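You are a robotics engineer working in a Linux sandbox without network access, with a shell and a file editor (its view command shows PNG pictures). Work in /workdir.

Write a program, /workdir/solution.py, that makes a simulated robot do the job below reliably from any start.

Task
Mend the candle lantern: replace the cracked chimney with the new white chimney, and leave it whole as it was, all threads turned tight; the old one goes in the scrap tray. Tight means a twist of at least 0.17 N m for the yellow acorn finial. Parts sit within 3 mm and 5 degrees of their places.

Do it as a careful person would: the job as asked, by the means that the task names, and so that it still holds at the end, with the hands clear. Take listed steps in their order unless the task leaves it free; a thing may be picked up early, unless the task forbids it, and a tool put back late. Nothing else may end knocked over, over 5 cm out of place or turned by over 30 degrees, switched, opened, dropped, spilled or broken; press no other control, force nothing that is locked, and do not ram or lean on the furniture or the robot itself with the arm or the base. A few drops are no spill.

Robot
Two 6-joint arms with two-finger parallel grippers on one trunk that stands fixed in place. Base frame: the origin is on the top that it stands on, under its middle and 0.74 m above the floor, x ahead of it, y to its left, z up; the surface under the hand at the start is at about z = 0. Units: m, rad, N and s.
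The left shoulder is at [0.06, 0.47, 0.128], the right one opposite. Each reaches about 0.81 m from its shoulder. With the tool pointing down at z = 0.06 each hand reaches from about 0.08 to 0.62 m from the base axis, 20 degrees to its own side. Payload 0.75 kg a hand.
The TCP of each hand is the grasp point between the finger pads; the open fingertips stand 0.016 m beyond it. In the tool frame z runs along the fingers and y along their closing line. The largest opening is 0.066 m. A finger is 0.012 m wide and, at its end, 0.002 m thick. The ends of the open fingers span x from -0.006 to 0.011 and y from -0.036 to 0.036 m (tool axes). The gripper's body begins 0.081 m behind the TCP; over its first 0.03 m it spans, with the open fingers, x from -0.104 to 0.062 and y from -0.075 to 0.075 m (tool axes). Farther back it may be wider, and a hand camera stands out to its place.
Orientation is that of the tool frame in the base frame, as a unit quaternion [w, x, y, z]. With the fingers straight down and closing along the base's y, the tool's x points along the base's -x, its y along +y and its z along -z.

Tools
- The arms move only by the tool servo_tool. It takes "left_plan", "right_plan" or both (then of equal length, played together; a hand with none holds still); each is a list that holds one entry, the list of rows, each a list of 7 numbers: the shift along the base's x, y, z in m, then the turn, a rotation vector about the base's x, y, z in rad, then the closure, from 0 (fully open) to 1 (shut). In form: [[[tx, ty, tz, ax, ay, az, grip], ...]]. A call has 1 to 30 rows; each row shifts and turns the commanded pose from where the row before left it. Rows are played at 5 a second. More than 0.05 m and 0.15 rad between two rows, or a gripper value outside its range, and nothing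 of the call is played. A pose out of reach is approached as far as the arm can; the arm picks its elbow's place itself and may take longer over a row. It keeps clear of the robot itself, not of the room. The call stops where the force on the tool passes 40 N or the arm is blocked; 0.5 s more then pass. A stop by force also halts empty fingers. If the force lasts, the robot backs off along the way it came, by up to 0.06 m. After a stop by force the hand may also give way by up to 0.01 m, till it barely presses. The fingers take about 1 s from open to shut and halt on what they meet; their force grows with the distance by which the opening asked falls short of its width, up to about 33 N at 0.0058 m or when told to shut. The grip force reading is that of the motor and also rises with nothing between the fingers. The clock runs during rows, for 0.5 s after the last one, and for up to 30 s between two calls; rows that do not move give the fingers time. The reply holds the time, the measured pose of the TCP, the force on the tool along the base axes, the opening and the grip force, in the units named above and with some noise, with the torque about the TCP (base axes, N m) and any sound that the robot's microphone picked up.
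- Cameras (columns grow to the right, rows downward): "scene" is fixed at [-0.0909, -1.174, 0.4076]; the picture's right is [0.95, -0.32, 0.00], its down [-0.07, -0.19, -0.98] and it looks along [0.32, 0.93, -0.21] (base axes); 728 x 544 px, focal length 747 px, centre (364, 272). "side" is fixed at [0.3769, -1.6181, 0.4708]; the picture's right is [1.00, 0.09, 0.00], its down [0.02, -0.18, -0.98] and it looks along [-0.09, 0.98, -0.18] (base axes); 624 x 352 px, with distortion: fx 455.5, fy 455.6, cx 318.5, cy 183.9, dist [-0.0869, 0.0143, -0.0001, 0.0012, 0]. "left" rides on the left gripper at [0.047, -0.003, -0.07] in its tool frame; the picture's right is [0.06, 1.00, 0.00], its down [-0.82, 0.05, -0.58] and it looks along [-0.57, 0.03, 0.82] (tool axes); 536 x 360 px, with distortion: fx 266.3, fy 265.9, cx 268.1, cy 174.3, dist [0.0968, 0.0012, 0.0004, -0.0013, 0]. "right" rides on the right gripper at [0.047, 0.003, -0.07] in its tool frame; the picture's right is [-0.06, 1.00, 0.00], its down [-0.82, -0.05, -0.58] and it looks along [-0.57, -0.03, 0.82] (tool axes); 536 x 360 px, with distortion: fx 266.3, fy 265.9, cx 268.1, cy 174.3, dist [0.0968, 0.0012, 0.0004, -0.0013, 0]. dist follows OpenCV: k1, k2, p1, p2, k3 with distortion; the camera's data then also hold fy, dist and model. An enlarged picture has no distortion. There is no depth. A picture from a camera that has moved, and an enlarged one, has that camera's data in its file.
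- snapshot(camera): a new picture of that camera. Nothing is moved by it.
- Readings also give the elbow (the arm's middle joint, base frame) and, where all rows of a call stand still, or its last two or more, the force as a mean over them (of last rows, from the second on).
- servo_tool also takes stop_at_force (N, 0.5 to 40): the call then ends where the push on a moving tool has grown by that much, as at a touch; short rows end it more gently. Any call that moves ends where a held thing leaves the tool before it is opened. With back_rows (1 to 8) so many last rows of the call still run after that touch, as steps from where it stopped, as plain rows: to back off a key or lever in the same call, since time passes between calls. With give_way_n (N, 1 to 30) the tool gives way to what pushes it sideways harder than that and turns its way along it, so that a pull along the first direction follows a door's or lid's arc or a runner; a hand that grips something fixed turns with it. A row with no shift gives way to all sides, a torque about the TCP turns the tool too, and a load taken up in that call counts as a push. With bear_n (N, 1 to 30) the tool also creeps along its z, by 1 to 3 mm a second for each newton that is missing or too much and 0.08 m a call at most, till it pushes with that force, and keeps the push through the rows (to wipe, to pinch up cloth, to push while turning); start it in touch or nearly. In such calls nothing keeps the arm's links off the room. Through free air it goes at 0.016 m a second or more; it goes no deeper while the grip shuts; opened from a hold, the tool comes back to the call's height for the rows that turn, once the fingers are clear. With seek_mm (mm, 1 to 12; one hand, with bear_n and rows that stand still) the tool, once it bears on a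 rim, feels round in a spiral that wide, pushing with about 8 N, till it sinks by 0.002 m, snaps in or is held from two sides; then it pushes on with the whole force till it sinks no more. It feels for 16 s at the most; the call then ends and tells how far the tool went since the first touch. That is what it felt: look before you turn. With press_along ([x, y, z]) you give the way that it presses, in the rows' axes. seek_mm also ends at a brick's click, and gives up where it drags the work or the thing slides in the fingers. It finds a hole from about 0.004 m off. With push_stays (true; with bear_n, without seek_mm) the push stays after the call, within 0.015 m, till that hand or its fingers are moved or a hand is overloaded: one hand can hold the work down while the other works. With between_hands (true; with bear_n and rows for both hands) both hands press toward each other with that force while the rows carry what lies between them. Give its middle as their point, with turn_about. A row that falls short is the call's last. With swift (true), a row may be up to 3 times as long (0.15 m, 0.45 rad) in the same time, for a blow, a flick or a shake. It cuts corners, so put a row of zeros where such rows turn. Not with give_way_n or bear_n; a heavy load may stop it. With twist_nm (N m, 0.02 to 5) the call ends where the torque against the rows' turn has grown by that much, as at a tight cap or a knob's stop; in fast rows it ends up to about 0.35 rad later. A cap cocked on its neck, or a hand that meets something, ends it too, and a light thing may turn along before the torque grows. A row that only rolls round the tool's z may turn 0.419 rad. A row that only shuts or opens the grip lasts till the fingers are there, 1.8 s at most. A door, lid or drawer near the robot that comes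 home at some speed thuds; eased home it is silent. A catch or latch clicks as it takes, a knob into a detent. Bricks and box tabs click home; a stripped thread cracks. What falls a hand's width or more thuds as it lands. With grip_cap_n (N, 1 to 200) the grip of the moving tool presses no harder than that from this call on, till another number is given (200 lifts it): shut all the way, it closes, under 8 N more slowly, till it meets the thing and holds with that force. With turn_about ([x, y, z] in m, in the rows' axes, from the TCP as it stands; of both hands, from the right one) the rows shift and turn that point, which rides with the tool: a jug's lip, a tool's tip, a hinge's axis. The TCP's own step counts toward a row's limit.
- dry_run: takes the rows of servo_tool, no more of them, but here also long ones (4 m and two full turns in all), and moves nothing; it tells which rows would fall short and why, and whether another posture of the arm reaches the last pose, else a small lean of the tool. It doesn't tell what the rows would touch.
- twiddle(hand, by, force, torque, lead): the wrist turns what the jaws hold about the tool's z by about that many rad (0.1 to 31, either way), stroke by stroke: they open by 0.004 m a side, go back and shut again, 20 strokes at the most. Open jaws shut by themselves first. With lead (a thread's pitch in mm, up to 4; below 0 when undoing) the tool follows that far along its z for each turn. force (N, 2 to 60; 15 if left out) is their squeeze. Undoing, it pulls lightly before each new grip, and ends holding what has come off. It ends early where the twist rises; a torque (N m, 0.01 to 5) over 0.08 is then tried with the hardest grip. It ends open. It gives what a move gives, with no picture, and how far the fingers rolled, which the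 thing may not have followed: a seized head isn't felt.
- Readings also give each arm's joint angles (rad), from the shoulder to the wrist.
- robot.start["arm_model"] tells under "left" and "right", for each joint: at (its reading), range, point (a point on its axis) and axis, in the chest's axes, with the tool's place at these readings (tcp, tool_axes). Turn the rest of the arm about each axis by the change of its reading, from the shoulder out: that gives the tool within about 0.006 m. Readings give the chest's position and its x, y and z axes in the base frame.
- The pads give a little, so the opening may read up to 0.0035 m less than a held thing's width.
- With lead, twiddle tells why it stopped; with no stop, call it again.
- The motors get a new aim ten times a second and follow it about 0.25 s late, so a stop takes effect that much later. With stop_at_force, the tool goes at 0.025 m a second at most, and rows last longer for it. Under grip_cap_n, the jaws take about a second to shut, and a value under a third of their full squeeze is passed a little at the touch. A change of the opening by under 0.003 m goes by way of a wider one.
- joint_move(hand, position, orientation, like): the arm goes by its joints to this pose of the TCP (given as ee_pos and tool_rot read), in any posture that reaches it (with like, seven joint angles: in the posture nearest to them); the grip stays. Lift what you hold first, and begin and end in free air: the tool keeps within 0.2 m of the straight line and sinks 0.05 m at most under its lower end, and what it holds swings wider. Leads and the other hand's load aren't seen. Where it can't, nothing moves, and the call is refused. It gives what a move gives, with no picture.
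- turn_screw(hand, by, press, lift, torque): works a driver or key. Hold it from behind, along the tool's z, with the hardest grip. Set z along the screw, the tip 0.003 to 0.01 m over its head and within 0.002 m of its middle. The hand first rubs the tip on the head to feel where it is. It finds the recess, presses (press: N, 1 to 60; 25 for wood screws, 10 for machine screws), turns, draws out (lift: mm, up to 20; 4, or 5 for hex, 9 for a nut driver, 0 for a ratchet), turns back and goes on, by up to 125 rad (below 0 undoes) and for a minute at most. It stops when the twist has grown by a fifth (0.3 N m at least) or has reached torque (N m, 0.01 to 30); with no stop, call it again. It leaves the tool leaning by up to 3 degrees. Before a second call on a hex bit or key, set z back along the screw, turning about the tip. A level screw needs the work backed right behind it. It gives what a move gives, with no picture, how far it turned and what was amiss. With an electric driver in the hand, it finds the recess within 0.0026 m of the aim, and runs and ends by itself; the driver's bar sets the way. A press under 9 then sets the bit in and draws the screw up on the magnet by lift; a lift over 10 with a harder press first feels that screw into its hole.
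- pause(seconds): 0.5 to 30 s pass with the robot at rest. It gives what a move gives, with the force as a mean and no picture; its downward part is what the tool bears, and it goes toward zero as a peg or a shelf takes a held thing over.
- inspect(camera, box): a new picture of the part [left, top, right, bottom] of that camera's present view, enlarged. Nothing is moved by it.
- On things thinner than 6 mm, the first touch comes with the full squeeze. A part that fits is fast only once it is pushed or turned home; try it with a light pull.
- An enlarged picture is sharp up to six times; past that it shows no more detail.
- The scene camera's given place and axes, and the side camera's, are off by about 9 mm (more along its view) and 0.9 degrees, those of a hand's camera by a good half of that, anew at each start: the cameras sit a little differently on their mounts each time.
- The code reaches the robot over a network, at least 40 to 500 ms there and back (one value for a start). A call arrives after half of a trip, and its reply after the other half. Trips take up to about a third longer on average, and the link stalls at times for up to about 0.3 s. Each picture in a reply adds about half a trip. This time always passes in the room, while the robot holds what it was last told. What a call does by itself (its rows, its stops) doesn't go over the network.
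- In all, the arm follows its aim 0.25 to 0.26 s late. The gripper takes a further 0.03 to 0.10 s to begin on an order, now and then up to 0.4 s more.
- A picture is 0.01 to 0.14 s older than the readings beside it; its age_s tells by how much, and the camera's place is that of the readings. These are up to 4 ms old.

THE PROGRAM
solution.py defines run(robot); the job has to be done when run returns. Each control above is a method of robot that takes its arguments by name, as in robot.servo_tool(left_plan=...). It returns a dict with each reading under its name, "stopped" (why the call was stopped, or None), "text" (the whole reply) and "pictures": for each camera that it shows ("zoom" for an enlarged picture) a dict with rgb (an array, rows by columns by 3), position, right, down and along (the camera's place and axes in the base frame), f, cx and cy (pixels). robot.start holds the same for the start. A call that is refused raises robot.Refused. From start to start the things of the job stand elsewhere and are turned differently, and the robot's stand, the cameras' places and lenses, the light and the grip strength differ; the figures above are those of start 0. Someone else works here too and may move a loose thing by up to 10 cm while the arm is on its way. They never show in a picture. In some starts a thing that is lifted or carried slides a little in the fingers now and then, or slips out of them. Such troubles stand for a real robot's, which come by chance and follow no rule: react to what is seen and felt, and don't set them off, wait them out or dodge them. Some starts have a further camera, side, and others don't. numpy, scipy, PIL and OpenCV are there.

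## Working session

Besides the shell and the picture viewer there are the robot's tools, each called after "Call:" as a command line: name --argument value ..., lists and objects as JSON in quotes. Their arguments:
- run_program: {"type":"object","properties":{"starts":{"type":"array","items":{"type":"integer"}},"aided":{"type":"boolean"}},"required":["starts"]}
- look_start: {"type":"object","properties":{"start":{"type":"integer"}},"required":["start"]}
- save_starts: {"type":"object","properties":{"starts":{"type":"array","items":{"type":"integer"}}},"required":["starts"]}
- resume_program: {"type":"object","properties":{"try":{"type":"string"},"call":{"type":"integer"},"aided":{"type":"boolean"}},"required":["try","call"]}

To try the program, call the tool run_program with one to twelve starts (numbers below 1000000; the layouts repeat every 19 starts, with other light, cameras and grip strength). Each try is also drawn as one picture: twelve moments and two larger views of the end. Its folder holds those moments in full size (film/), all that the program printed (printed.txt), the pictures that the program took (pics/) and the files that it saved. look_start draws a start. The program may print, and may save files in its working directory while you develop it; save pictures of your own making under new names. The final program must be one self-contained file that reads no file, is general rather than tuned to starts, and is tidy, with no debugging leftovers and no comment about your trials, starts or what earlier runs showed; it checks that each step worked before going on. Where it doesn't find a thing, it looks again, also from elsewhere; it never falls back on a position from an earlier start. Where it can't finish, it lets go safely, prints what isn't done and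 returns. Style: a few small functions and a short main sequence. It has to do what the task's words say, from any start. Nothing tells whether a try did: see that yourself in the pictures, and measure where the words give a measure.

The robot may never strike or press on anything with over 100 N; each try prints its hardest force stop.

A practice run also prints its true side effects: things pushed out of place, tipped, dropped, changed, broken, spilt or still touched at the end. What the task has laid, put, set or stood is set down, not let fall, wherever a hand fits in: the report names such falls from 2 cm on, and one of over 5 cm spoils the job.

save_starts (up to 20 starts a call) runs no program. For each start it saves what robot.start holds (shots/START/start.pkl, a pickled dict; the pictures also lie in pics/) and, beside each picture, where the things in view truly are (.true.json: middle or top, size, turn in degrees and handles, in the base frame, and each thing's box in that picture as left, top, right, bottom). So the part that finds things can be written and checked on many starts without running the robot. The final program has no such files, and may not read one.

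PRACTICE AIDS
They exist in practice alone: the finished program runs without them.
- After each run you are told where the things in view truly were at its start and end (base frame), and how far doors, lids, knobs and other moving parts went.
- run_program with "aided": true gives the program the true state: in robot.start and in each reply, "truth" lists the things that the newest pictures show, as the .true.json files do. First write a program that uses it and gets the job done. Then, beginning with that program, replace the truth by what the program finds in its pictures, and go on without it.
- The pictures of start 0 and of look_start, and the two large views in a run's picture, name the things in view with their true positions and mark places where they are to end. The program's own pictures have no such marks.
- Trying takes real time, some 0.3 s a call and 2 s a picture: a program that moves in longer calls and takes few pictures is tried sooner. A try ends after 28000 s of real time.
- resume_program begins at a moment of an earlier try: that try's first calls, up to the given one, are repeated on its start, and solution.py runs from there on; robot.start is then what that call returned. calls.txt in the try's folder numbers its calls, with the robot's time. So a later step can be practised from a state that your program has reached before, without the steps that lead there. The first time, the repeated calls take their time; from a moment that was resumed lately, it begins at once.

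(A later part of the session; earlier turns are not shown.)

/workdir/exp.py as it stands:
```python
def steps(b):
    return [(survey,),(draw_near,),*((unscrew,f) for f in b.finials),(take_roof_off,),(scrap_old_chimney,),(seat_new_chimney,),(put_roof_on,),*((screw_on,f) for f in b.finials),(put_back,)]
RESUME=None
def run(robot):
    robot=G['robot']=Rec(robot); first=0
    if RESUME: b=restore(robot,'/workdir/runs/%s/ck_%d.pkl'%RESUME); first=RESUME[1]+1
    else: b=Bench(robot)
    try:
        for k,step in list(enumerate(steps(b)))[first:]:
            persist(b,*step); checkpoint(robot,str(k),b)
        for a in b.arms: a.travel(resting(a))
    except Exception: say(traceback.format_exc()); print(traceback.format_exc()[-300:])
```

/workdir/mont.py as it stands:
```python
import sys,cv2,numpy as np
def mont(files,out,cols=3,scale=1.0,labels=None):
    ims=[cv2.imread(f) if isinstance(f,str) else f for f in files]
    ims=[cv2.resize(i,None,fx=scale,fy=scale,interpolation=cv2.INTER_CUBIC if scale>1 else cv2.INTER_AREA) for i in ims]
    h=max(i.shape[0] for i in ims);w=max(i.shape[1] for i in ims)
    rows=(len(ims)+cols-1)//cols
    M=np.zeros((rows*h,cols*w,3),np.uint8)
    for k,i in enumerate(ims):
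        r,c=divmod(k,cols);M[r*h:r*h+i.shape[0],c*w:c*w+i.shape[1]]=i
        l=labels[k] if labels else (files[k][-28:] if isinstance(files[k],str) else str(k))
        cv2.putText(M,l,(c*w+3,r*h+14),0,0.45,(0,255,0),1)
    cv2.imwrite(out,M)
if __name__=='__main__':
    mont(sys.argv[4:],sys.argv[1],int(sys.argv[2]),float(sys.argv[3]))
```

```bash
cd /workdir; ls; wc -l core.py job.py dev.py exp.py off.py; cat core.py
```

```text
base.py
cal.pkl
core.py
core_v1.py
core_v2.py
dev.py
exp.py
job.py
job_v2.py
kin.py
mk.sh
mont.py
off.py
pics
plot.py
prof.py
r.py
runs
shots
solution.py
start0
t1.py
t10.py
t11.py
t12.py
t13.py
t14.py
t15.py
t16.py
t17.py
t18.py
t19.py
t2.py
t20.py
t21.py
t22.py
t23.py
t24.py
t25.py
t26.py
t27.py
t3.py
t4.py
t5.py
t6.py
t7.py
t8.py
t9.py
tl.py
v
vis.py
  586 core.py
  580 job.py
   90 dev.py
   12 exp.py
   22 off.py
 1290 total
import copy
import warnings
from dataclasses import dataclass

import cv2
import numpy as np
from numpy.linalg import inv, norm
from scipy import ndimage
from scipy.optimize import least_squares
from scipy.spatial import ConvexHull
from scipy.spatial.transform import Rotation


class Trouble(Exception):
    """A step did not work."""


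# ---------------------------------------------------------------- geometry

def frame(shift=(0, 0, 0), turn=(0, 0, 0)):
    pose = np.eye(4)
    pose[:3, :3] = Rotation.from_rotvec(turn).as_matrix()
    pose[:3, 3] = shift
    return pose


def from_axes(place, axes):
    return frame(place, Rotation.from_matrix(np.transpose(axes)).as_rotvec())


def apply(pose, points):
    return np.asarray(points) @ pose[:3, :3].T + pose[:3, 3]


def turn_of(pose):
    return Rotation.from_matrix(pose[:3, :3]).as_rotvec()


def twist(pose):
    return np.r_[pose[:3, 3], turn_of(pose)]


def gap(goal, pose):
    """Shift and turn, in the base's axes, from one pose to another."""
    return np.r_[goal[:3, 3] - pose[:3, 3], turn_of(goal @ inv(pose))]


def raised(pose, by):
    return frame([0, 0, by]) @ pose


def heading(vector):
    return np.arctan2(vector[1], vector[0])


def unit(angle):
    return np.array([np.cos(angle), np.sin(angle), 0.0])


def wrap(angle):
    return (angle + np.pi) % (2 * np.pi) - np.pi


def upright(place, yaw=0.0):
    return frame(place, [0, 0, yaw])


def downward(place, yaw, lean=0.0):
    """Tool pose with the fingers down, the camera facing along yaw and the tips leaning that way."""
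    return upright(place, yaw) @ frame(turn=[0, np.pi - lean, 0])


# ---------------------------------------------------------------- shapes

class Solid:
    """A convex piece of a thing; colour names the picture channel in which it stands out."""

    def __init__(self, points, colour=None, weight=1.0):
        hull = ConvexHull(points)
        self.points = points[hull.vertices]
        self.planes = np.unique(hull.equations.round(6), axis=0)
        self.colour, self.weight = colour, weight

    def hides(self, eye, points):
        height = self.planes[:, :3] @ eye + self.planes[:, 3] + 2e-4
        slope = (points - eye) @ self.planes[:, :3].T
        cut = -height / np.where(abs(slope) < 1e-12, 1e-12, slope)
        enter = np.where(slope < 0, cut, 0).max(1)
        leave = np.where(slope >= 0, cut, 1).min(1)
        return np.maximum(enter, 0) < np.minimum(leave, 1)


def lathe(profile, colour=None, at=(0, 0, 0), sides=48, weight=1.0):
    """A turned piece from its (radius, height) pairs in mm."""
    angles = np.arange(sides) * 2 * np.pi / sides
    rings = [np.c_[r * np.cos(angles), r * np.sin(angles), np.full(sides, z)] for r, z in profile]
    return Solid(np.vstack(rings) / 1000 + at, colour, weight)


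def shifted(model, by):
    return [Solid(solid.points + by, solid.colour, solid.weight) for solid in model]


def post_shape(at):
    return [lathe([(6, 44), (8.5, 68), (5.5, 138)], 'dark', at, 16), lathe([(9, 138), (9, 150)], 'dark', at, 24),
            lathe([(4, 150), (4, 168), (3, 169)], 'light', at, 24)]


def ring_shape():
    round_ring, round_wire = np.meshgrid(np.arange(20) * np.pi / 10, np.arange(12) * np.pi / 6)
    radius = 17 + 3 * np.cos(round_wire)
    points = [radius * np.cos(round_ring), 3 * np.sin(round_wire), 58 + radius * np.sin(round_ring)]
    return Solid(np.reshape(points, (3, -1)).T / 1000, 'copper', 0.5)


def finger_shapes(width, margin=0.0):
    """Both fingers in the tool frame; with a margin they are padded and include the knuckles."""
    corners = np.array([[9.3, 0, 14.6], [9.3, 2, 14.6], [-0.6, 0, 14.6], [-0.6, 2, 14.6],
                        [22.8, 6.27, -52], [22.8, 30.9, -52], [-24.6, 6.27, -52], [-24.6, 30.9, -52]])
    pieces = [corners / 1000]
    if margin:
        steps = np.vstack([np.eye(3), -np.eye(3)]) * margin
        pieces = [(pieces[0][:, None] + steps).reshape(-1, 3),
                  np.array([[x, y, z] for x, z in ((19, -36), (30, -49), (36, -62), (0, -62))
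                            for y in (4, 40)]) / 1000]
    return [Solid((piece + [0, width / 2, 0]) * [1, side, 1], 'dark')
            for piece in pieces for side in (1, -1)]


def around(radius, degrees, height):
    return radius * unit(np.radians(degrees)) + [0, 0, height]


POSTS = [around(0.062, angle, 0) for angle in (90, 210, 330)]
ROOF_SEAT, ROOF_TOP, CHIMNEY_SEAT = (np.array([0, 0, height]) for height in (0.150, 0.160, 0.024))
FINIAL = [lathe([(11.5, 1.2), (12.35, 2), (12.35, 17.5), (8.9, 25.5), (2, 30.8)], 'yellow', sides=24)]
ROOF = [lathe([(78, 0), (78, 10)], 'dark', sides=96), lathe([(27, 10), (25, 18), (7, 38)], 'copper'), ring_shape()]
HOLES = [lathe([(5, 10.3), (5, 10.4)], 'dark', post, 24) for post in POSTS]
STAND = [lathe([(82, 0), (82, 14), (74, 24)], 'dark', sides=96), lathe([(33.5, 24), (33.5, 33)], 'copper'),
         lathe([(11, 38), (11, 76)], 'yellow'), *(solid for post in POSTS for solid in post_shape(post))]
SLEEVE = [lathe([(30, 0), (30, 124)])]
CHIMNEY = [lathe([(28, 0), (28, 124)], 'light'), lathe([(24.6, 124.3), (24.6, 124.4)], 'dark')]

WHOLE_PROBES = ([('yellow', around(62, a, 176), around(55, a + 60, 160)) for a in (90, 210, 330)] * 2
                + [('copper', around(0, 0, 172), around(55, a, 160)) for a in (30, 150, 270)])
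CHIMNEY_PROBES = ([('light', around(24, a, z), around(36, a, z)) for a in (90, 270) for z in (30, 60, 90)]
                  + [('light', around(28, a, 112), around(8, a, 124)) for a in (135, 180, 225)]
                  + [('light', around(28, 180, 12), around(38, 180, 0))])
FINIAL_PROBES = [('yellow', around(6, a, 15), around(26, a, 15)) for a in range(0, 360, 60)]
ROOF_PROBES = ([('copper', around(10, a, 22), around(50, a, 10)) for a in (90, 180, 270)]
               + [('dark', around(68, a, 10), around(92, a, 5)) for a in range(0, 360, 60)])
STAND_PROBES = [('dark', around(66, a, 24), around(96, a, 0)) for a in range(60, 301, 30)]


# ---------------------------------------------------------------- pictures

MIX = {'dark': [-1 / 3] * 3, 'light': [1 / 3] * 3, 'yellow': [0.5, 0.5, -1], 'copper': [1, -0.5, -0.5]}
CONTRAST = {'dark': 0.4, 'light': 0.3, 'yellow': 0.8, 'copper': 0.35}


class Picture:
    def __init__(self, data):
        self.rgb = data['rgb'].astype(np.float32)
        self.focal = np.array([data['f'], data.get('fy', data['f'])])
        self.centre = np.array([data['cx'], data['cy']]) - 0.5
        self.dist = np.array(data.get('dist', np.zeros(5)), float)
        self.pose = from_axes(data['position'], [data['right'], data['down'], data['along']])
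        self.blockers = []

    def channel(self, colour, rgb=None):
        return (self.rgb if rgb is None else rgb) @ np.float32(MIX[colour])

    def project(self, points):
        """Pixels of points given in the base frame."""
        local = (points - self.pose[:3, 3]) @ self.pose[:3, :3]
        depth = np.maximum(local[..., 2], 1e-3)
        x, y = local[..., 0] / depth, local[..., 1] / depth
        k1, k2, p1, p2, k3 = self.dist
        r2 = np.minimum(x * x + y * y, 2.5)
        k = 1 + r2 * (k1 + r2 * (k2 + r2 * k3))
        bent = [x * k + 2 * p1 * x * y + p2 * (r2 + 2 * x * x), y * k + p1 * (r2 + 2 * y * y) + 2 * p2 * x * y]
        return np.stack(bent, -1) * self.focal + self.centre

    def inside(self, pixels, margin=3):
        return ((pixels >= margin) & (pixels < np.array(self.rgb.shape[1::-1]) - margin)).all(-1)

    def logs(self, blockers=()):
        """Logarithms of the colours; not a number where the hand, its load or a blocker is seen."""
        mask = np.zeros(self.rgb.shape[:2], np.uint8)
        for solid, pose in [*self.blockers, *blockers]:
            pixels = outline(self, solid, pose)[1]
            if len(pixels):
                cv2.fillPoly(mask, [pixels.clip(-3000, 3000).round().astype(np.int32)], 1)
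        return np.where(mask[..., None], np.nan, np.log(cv2.GaussianBlur(self.rgb, (0, 0), 1) + 10))

    def sample(self, pixels):
        return cv2.remap(self.rgb, pixels.astype(np.float32), None, cv2.INTER_LINEAR,
                         borderMode=cv2.BORDER_REPLICATE)


def outline(picture, solid, pose):
    """Evenly spaced points of a solid's outline: its own coordinates, pixels and outward normals."""
    local = apply(inv(picture.pose) @ pose, solid.points)
    if local[:, 2].min() < 0.003:
        return np.zeros((0, 3)), np.zeros((0, 2)), np.zeros((0, 2))
    flat = local[:, :2] / local[:, 2:] * picture.focal
    hull = cv2.convexHull(flat.astype(np.float32), returnPoints=False)[:, 0]
    hull = np.r_[hull, hull[0]]
    run = np.r_[0, np.cumsum(norm(np.diff(flat[hull], axis=0), axis=1))]
    count = int(np.clip(run[-1] / 4, 12, 400))
    stops = (np.arange(count) + 0.5) * run[-1] / count
    side = np.searchsorted(run, stops) - 1
    share = ((stops - run[side]) / (run[side + 1] - run[side]))[:, None]
    first, last = hull[side], hull[side + 1]
    share = share / local[last, 2:] / (share / local[last, 2:] + (1 - share) / local[first, 2:])
    along = solid.points[last] - solid.points[first]
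    points = solid.points[first] + share * along
    pixels = picture.project(apply(pose, points))
    tangent = picture.project(apply(pose, points + 1e-3 * along)) - pixels
    return points, pixels, tangent[:, ::-1] * [1, -1] / (norm(tangent, axis=1)[:, None] + 1e-15)


def visible_outline(picture, model, pose, blockers=()):
    """The outlines of a model's coloured solids, as far as nothing known hides them."""
    others = [(solid, pose) for solid in model] + list(blockers) + picture.blockers
    for solid in model:
        if solid.colour:
            points, pixels, normals = outline(picture, solid, pose)
            seen = picture.inside(pixels)
            for other, its_pose in others:
                if (other is not solid or its_pose is not pose) and seen.any():
                    back = inv(its_pose)
                    seen[seen] = ~other.hides(apply(back, picture.pose[:3, 3]), apply(back @ pose, points[seen]))
            if seen.any():
                yield solid, points[seen], pixels[seen], normals[seen]


def nearest_edges(picture, colour, pixels, normals, reach):
    """For each outline point, how far along its normal the best edge lies, and how strong it is."""
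    steps = np.arange(-reach - 2, reach + 2.01, 0.5)
    lines = pixels[:, None] + normals[:, None] * steps[:, None]
    aside = normals[:, None, ::-1] * [1, -1]
    values = picture.channel(colour, sum(picture.sample(lines + aside * k) for k in (-1, 0, 1)) / 3)
    fall, steps = values[:, :-4] - values[:, 4:], steps[2:-2]
    before, peak, after = fall[:, :-2], fall[:, 1:-1], fall[:, 2:]
    merit = peak * (peak >= before) * (peak > after) * np.exp(-0.5 * (steps[1:-1] / reach) ** 2)
    best = np.arange(len(pixels)), merit.argmax(1)
    bend = np.minimum(before[best] - 2 * peak[best] + after[best], -1e-6)
    found = merit[best] > 3
    offset = steps[1:-1][best[1]] + 0.25 * (before[best] - after[best]) / bend
    return np.where(found, offset, 0), np.where(found, peak[best], 0)


def fit(picture, model, prior, spread, reach=12, blockers=(), start=None):
    """Pull a model onto the picture's edges. Gives its pose and the share of its outline that matches."""
    pose = prior if start is None else start
    stiffness = np.diag(1 / np.square(spread))
    nudges = [frame(step[:3], step[3:]) for step in np.eye(6) * 1e-6]
    for reach in [r for r in (40, 28, 18, 12, 8, 5, 3, 2, 2) if r <= reach]:
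        matches = []
        for solid, points, pixels, normals in visible_outline(picture, model, pose, blockers):
            offset, strength = nearest_edges(picture, solid.colour, pixels, normals, reach)
            matches.append((points, pixels, normals, offset, np.minimum(strength / 15, 1) * solid.weight))
        if sum(len(match[0]) for match in matches) < 10:
            return pose, 0.0
        points, pixels, normals, offsets, weights = map(np.concatenate, zip(*matches))
        slopes = np.array([((picture.project(apply(pose @ nudge, points)) - pixels) * normals).sum(1)
                           for nudge in nudges]) / 1e-6
        misses = offsets
        for _ in range(4):
            trust = weights / (1 + (4 * misses / reach) ** 2) ** 2 / (reach / 2) ** 2
            step = np.linalg.solve((slopes * trust) @ slopes.T + stiffness,
                                   slopes @ (trust * offsets) - stiffness @ twist(inv(prior) @ pose))
            misses = offsets - step @ slopes
        pose = pose @ frame(step[:3], step[3:])
    return pose, np.mean((weights > 0) & (abs(misses) < 1))


def likely_poses(picture, probes, places, turns=None, count=3):
    """The few standing poses, out of these places, at which the probes answer best.

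    A probe is a colour, a point of that colour and a point beside it (mm). The probes are tried
    at each of the turns, or else turned to face the camera."""
    places = places[picture.inside(picture.project(places + probes[0][1] / 1000), -40)]
    if not len(places):
        return []
    away = heading((places - picture.pose[:3, 3]).T)
    yaws = away[None] if turns is None else turns[:, None] + 0 * away
    logs = picture.logs()
    scores = np.zeros(yaws.shape)
    for colour, *pair in probes:
        shade = picture.channel(colour, logs)
        values = []
        for x, y, z in np.array(pair) / 1000:
            turned = (x + 1j * y) * np.exp(1j * yaws)
            pixels = picture.project(places + np.stack([turned.real, turned.imag, z + 0 * yaws], -1))
            values.append(cv2.remap(shade, pixels.astype(np.float32), None, cv2.INTER_NEAREST, borderValue=np.nan))
        scores += np.nan_to_num(np.clip((values[0] - values[1]) / CONTRAST[colour], -1, 1)) / len(probes)
    found = []
    while len(found) < count and scores.max() > 0.35:
        turn, best = np.unravel_index(scores.argmax(), scores.shape)
        found.append(upright(places[best], yaws[turn, best]))
        scores[:, norm(places - places[best], axis=1) < 0.02] = 0
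    return found


# ---------------------------------------------------------------- the table from above

CELL = 0.004
CELLS = np.stack(np.meshgrid(np.arange(-0.04, 0.66, CELL), np.arange(-0.58, 0.58, CELL), 0, indexing='ij'), -1)[:, :, 0]


def top_view(pictures, blockers):
    """For each cell, how much lighter and how much more coloured than the bare table it looks."""
    layers = []
    for picture in pictures:
        pixels = picture.project(CELLS + [0, 0, 0.02]).astype(np.float32)
        layer = cv2.remap(picture.logs(blockers), pixels, None, cv2.INTER_NEAREST, borderValue=[np.nan] * 3)
        layer[norm((CELLS - picture.pose[:3, 3])[..., :2], axis=-1) > 0.5] = np.nan
        layers.append(layer)
    layers = np.array(layers)
    with warnings.catch_warnings():
        warnings.simplefilter('ignore')
        for _ in range(3):
            layers -= np.nanmedian(layers - np.nanmedian(layers, 0), (1, 2), keepdims=True)
        merged = np.nanmedian(layers, 0)
    merged -= np.nanmedian(merged, (0, 1))
    return merged.mean(-1), np.ptp(merged, axis=-1)


def free_room(light, colour):
    """For each cell, how far the bare table is seen to extend round it."""
    plain = ndimage.median_filter((light > -0.4) & (light < 0.42) & (colour < 0.12), 3)
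    even = ndimage.morphological_gradient(ndimage.median_filter(np.nan_to_num(light), 3), 3) < 0.25
    return ndimage.distance_transform_edt(np.pad(plain & even, 1))[1:-1, 1:-1] * CELL


def tray_pose(light, colour, wanted):
    """Pose of the best grey rectangle with dark walls among the wanted cells, if there is one."""
    def mean(values, mask):
        total, seen = (cv2.filter2D(np.float32(image), -1, np.float32(mask / mask.sum()), borderType=0)
                       for image in (np.nan_to_num(values), np.isfinite(light)))
        return total / np.maximum(seen, 0.7)
    shade = np.clip(-light / 0.5, 0, 1) * (colour < 0.25)
    floor = (colour < 0.25) & (light > -0.8) & (light < 0)
    steps, yaws, scores = np.arange(-34, 35) * CELL, np.radians(np.arange(0, 180, 6)), []
    for yaw in yaws:
        local = (steps[:, None] + 1j * steps) * np.exp(-1j * yaw)
        beyond = np.maximum(abs(local.real) - 0.060, abs(local.imag) - 0.080)
        walls = mean(shade, abs(beyond + 0.005) < 0.007) - mean(shade, abs(beyond - 0.020) < 0.008)
        scores.append(walls * mean(floor, beyond < -0.022) * wanted)
    turn, row, column = np.unravel_index(np.argmax(scores), np.shape(scores))
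    return upright(CELLS[row, column], yaws[turn]) if np.max(scores) > 0.4 else None


# ---------------------------------------------------------------- arms

JOINTS = [0, 1, 3, 4, 5, 6]
OFFSET_SPREAD = np.array([0.02, 0.005, 0.008, 0.04, 0.04, 0.04])
LAG = np.array([0.0025, 0.012, 0.007, 0.003, 0.004, 0.003])     # half of each joint's dead band
WIDEST = 0.066
WRIST, REACH = 0.2, 0.598       # from the grasp point to the wrist, and at most from there to the shoulder
CRUISE = 0.265                  # height at which the empty hand clears everything


class Arm:
    """One arm, with the joint offsets and camera mount that turn its readings into true poses."""

    def __init__(self, robot, name):
        self.robot, self.name, self.state = robot, name, robot.start
        model = robot.start['arm_model'][name]
        chest = from_axes(robot.start['chest position'], robot.start['chest axes'])
        self.home_angles = np.array(model['at'])[JOINTS]
        self.limits = np.array(model['range'])[JOINTS]
        self.pivots = apply(chest, np.array(model['point'])[JOINTS])
        self.axes = np.array(model['axis'])[JOINTS] @ chest[:3, :3].T
        self.home_tool = chest @ from_axes(model['tcp'], model['tool_axes'])
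        self.shoulder = self.pivots[1]
        self.mount = inv(self.home_tool) @ Picture(robot.start['pictures'][name]).pose
        self.offsets, self.slack, self.closure = np.zeros(6), np.zeros(6), 0.0
        self.aim = self.angles()
        self.sense = np.sign(self.axes[5] @ self.home_tool[:3, 2])
        self.load, self.grip = None, np.eye(4)

    def chain(self, angles):
        """Tool pose and Jacobian at these joint angles."""
        pose, pivots, axes = np.eye(4), [], []
        for pivot, axis, angle in zip(self.pivots, self.axes, angles - self.home_angles):
            pivots.append(apply(pose, pivot))
            axes.append(pose[:3, :3] @ axis)
            pose = pose @ frame(pivot, axis * angle) @ frame(-pivot)
        pose = pose @ self.home_tool
        return pose, np.c_[np.cross(axes, pose[:3, 3] - pivots), axes].T

    def solve(self, goal, angles):
        for _ in range(40):
            pose, jacobian = self.chain(angles)
            error = gap(goal, pose)
            if abs(error).max() < 1e-5:
                break
            step = np.linalg.solve(jacobian.T @ jacobian + 1e-5 * np.eye(6), jacobian.T @ error)
            angles = angles + step / max(1, abs(step).max() / 0.4)
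        return angles

    def reading(self, key):
        return np.array(self.state[f'{self.name}_{key}'])

    def angles(self):
        """The joint readings, refined by the finer reading of the tool's place."""
        coarse = self.reading('joint angles')[JOINTS]
        pose, jacobian = self.chain(coarse)
        slopes = jacobian[:3]
        return coarse + slopes.T @ np.linalg.solve(slopes @ slopes.T + 0.002 * np.eye(3),
                                                   self.reading('ee_pos') - pose[:3, 3])

    def tool(self):
        return self.chain(self.angles() + self.offsets)[0]

    def call(self, control, **arguments):
        self.state = getattr(self.robot, control)(**arguments)
        return self.state

    def play(self, path, **options):
        """Lead the commanded joint angles along a path. Gives the reason if it was stopped."""
        for first in range(0, len(path), 30):
            part = path[first:first + 30]
            poses = [self.chain(angles)[0] for angles in [self.aim, *part]]
            rows = [[*map(float, gap(new, old)), self.closure] for old, new in zip(poses, poses[1:])]
            before, trail, dragged = self.angles(), self.aim - self.angles(), self.slack
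            for step in np.diff([self.aim, *part], axis=0):
                dragged = np.clip(dragged + step, -LAG, LAG)
            stopped = self.call('servo_tool', **{self.name + '_plan': [rows]}, **options)['stopped']
            self.aim = self.angles() if stopped else part[-1]
            stuck = np.clip(self.slack + self.aim - self.angles() - trail, -LAG, LAG)
            self.slack = np.where(abs(self.angles() - before) > 0.003, dragged, stuck)
            if self.load and self.reading('grip_width') < self.load.width - 0.004:
                lost = self.let_go()
                raise Trouble(f'the {lost.name} slipped from the {self.name} hand')
            if stopped and 'twist_nm' not in options:
                raise Trouble(f'the {self.name} arm was stopped: {stopped}')
            if stopped:
                return stopped

    def jump(self, goal):
        """Go through free air by the joints; the commanded pose is known exactly from then on."""
        self.aim = self.posture(goal)
        self.call('joint_move', hand=self.name, position=goal[:3, 3].tolist(),
                  orientation=np.roll(Rotation.from_rotvec(turn_of(goal)).as_quat(), 1).tolist(),
                  like=np.insert(self.aim, 2, 0).tolist())

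    def posture(self, goal):
        """True joint angles for a tool pose, with the elbow up and the wrist unwound."""
        away = self.bearing(goal[:3, 3])
        seed = [self.sense * away, 0.2, 1.0, 0, 1.7, self.sense * wrap(away - heading(-goal[:, 0]))]
        angles = self.solve(goal, np.array(seed))
        angles[5] = wrap(angles[5])
        return angles

    def distance(self, place):
        return norm((place - self.shoulder)[..., :2], axis=-1)

    def bearing(self, place):
        return heading(place - self.shoulder)

    def reaches(self, goal):
        return (norm(apply(goal, [0, 0, -WRIST]) - self.shoulder) <= REACH
                and self.posture(goal)[4] < self.limits[4, 1] - 0.15)

    def eased(self, pose):
        """Tool pose that brings the load, or the empty hand, there: leaning outward as far as reach needs."""
        place = pose[:3, 3]
        for lean in np.radians(np.arange(50)):
            goal = frame(place, lean * unit(self.bearing(place) - np.pi / 2)) @ frame(-place) @ pose @ inv(self.grip)
            if self.reaches(goal):
                return goal
        raise Trouble(f'a place is out of the {self.name} arm\'s reach')

    def held(self):
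        return self.tool() @ self.grip

    def turned(self, place, facing):
        """Upright pose of the load at a place, with the hand facing that way."""
        return upright(place, facing - heading(-inv(self.grip)[:, 0]))

    def move(self, goal, pace=0.03):
        """One straight move towards a true pose, with each joint's dead band taken up first."""
        wanted = self.posture(goal) - self.offsets - self.angles()
        push = np.clip(wanted / 0.002, -1, 1)
        taut = self.aim + abs(push) * (np.sign(push) * LAG * 0.85 - self.slack)
        start, end = self.chain(taut)[0][:3, 3], self.chain(taut + wanted)[0][:3, 3]
        count = int(max(norm(end - start) / pace, abs(wanted).sum() / 0.13)) + 1
        path = list(np.linspace(taut, taut + wanted, count + 1))
        if norm(end - start) > 0.06:
            path = [self.solve(frame(place, turn_of(self.chain(angles)[0])), angles)
                    for place, angles in zip(np.linspace(start, end, count + 1), path)]
        self.play(path + path[-1:])

    def roll(self, by, rise=0.0, pace=0.4, **options):
        """Turn the last joint alone, while the hand rises evenly."""
        end = self.solve(raised(self.chain(self.aim)[0], rise), self.aim) + [0, 0, 0, 0, 0, self.sense * by]
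        return self.play(list(np.linspace(self.aim, end, int(abs(by) / pace) + 2)[1:]), **options)

    def settle(self, goal, within=0.0007, tries=6):
        for _ in range(tries):
            error = gap(goal, self.tool())
            if norm(error[:2]) < within and abs(error[2]) < 2 * within and norm(error[3:]) < 0.012:
                return True
            self.move(goal)
        return False

    def rise(self, height):
        """Go straight up till the load, or the empty hand, is at that height."""
        start = self.held()
        climb = height - start[2, 3]
        for by in np.linspace(0, climb, int(climb / 0.07) + 2)[1:] if climb > 0.008 else []:
            self.move(self.eased(raised(start, by)))

    def travel(self, pose):
        """Go up and across till the load, or the empty hand, is high above that pose."""
        height = max(self.load.cruise if self.load else CRUISE, pose[2, 3])
        goal = self.eased(raised(pose, height - pose[2, 3]))
        error = gap(goal, self.tool())
        if norm(error[:3]) > 0.01 or norm(error[3:]) > 0.05:
            self.rise(height)
            self.move(goal)

    def let_go(self):
        thing = self.load
        thing.pose, self.load, self.grip = self.held(), None, np.eye(4)
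        self.set_opening(thing.opening)
        return thing

    def open_wide(self):
        if self.closure:
            self.set_opening(WIDEST)

    def set_opening(self, width):
        self.closure = float(np.clip(1 - width / WIDEST, 0, 1))
        self.play([self.aim])
        return float(self.reading('grip_width'))

    def look(self, box=None):
        reply = self.robot.inspect(camera=self.name, box=box) if box else self.robot.snapshot(camera=self.name)
        picture = Picture(next(iter(reply['pictures'].values())))
        picture.angles, picture.opening = self.angles(), self.reading('grip_width')
        self.place_camera(picture)
        if self.load:
            picture.blockers += [(solid, self.held()) for solid in self.load.model]
        return picture

    def place_camera(self, picture):
        tool = self.chain(picture.angles + self.offsets)[0]
        picture.pose = tool @ self.mount
        picture.blockers = [(solid, tool) for solid in finger_shapes(picture.opening, 0.0015)]

    def find_mount(self, pictures):
        """Where the camera sits on the hand, from the outline of the open fingers."""
        merged = copy.copy(pictures[0])
        brightest = np.max([picture.rgb for picture in pictures], 0)
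        merged.rgb = np.maximum(brightest, 0.5 * np.percentile(brightest, 75)).astype(np.float32)
        merged.pose, merged.blockers = np.eye(4), []
        fingers, prior = finger_shapes(self.reading('grip_width')), inv(self.mount)
        fits = [fit(merged, fingers, prior, [0.01] * 6, 28, start=frame([0, 0, shift]) @ prior)
                for shift in (0, -0.008, 0.008, -0.016, 0.016)]
        pose, quality = max(fits, key=lambda found: found[1])
        self.mount = inv(pose)
        return quality


def find_offsets(arms, sightings, lantern):
    """Both arms' joint offsets from sightings (arm, joint angles, pose in the camera) of the lantern.

    Gives the lantern's pose and the worst miss, in units of a sighting's usual error."""
    def misses(values):
        offsets = dict(zip(arms, values[3:].reshape(-1, 6)))
        roof = upright([*values[:2], 0], values[2]) @ frame(ROOF_TOP)
        rows = [offset / OFFSET_SPREAD for offset in offsets.values()]
        for arm, angles, seen in sightings:
            pose = arm.chain(angles + offsets[arm])[0] @ arm.mount @ seen
            rows.append(gap(pose @ frame(ROOF_TOP), roof) / ([0.0006] * 3 + [0.005] * 3))
        return np.concatenate(rows)
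    first = np.r_[lantern[:2, 3], heading(lantern[:, 0]), np.zeros(6 * len(arms))]
    result = least_squares(misses, first, x_scale=0.01, loss='soft_l1')
    for arm, offset in zip(arms, result.x[3:].reshape(-1, 6)):
        arm.offsets = offset
    return upright([*result.x[:2], 0], result.x[2]), abs(result.fun).max()
```

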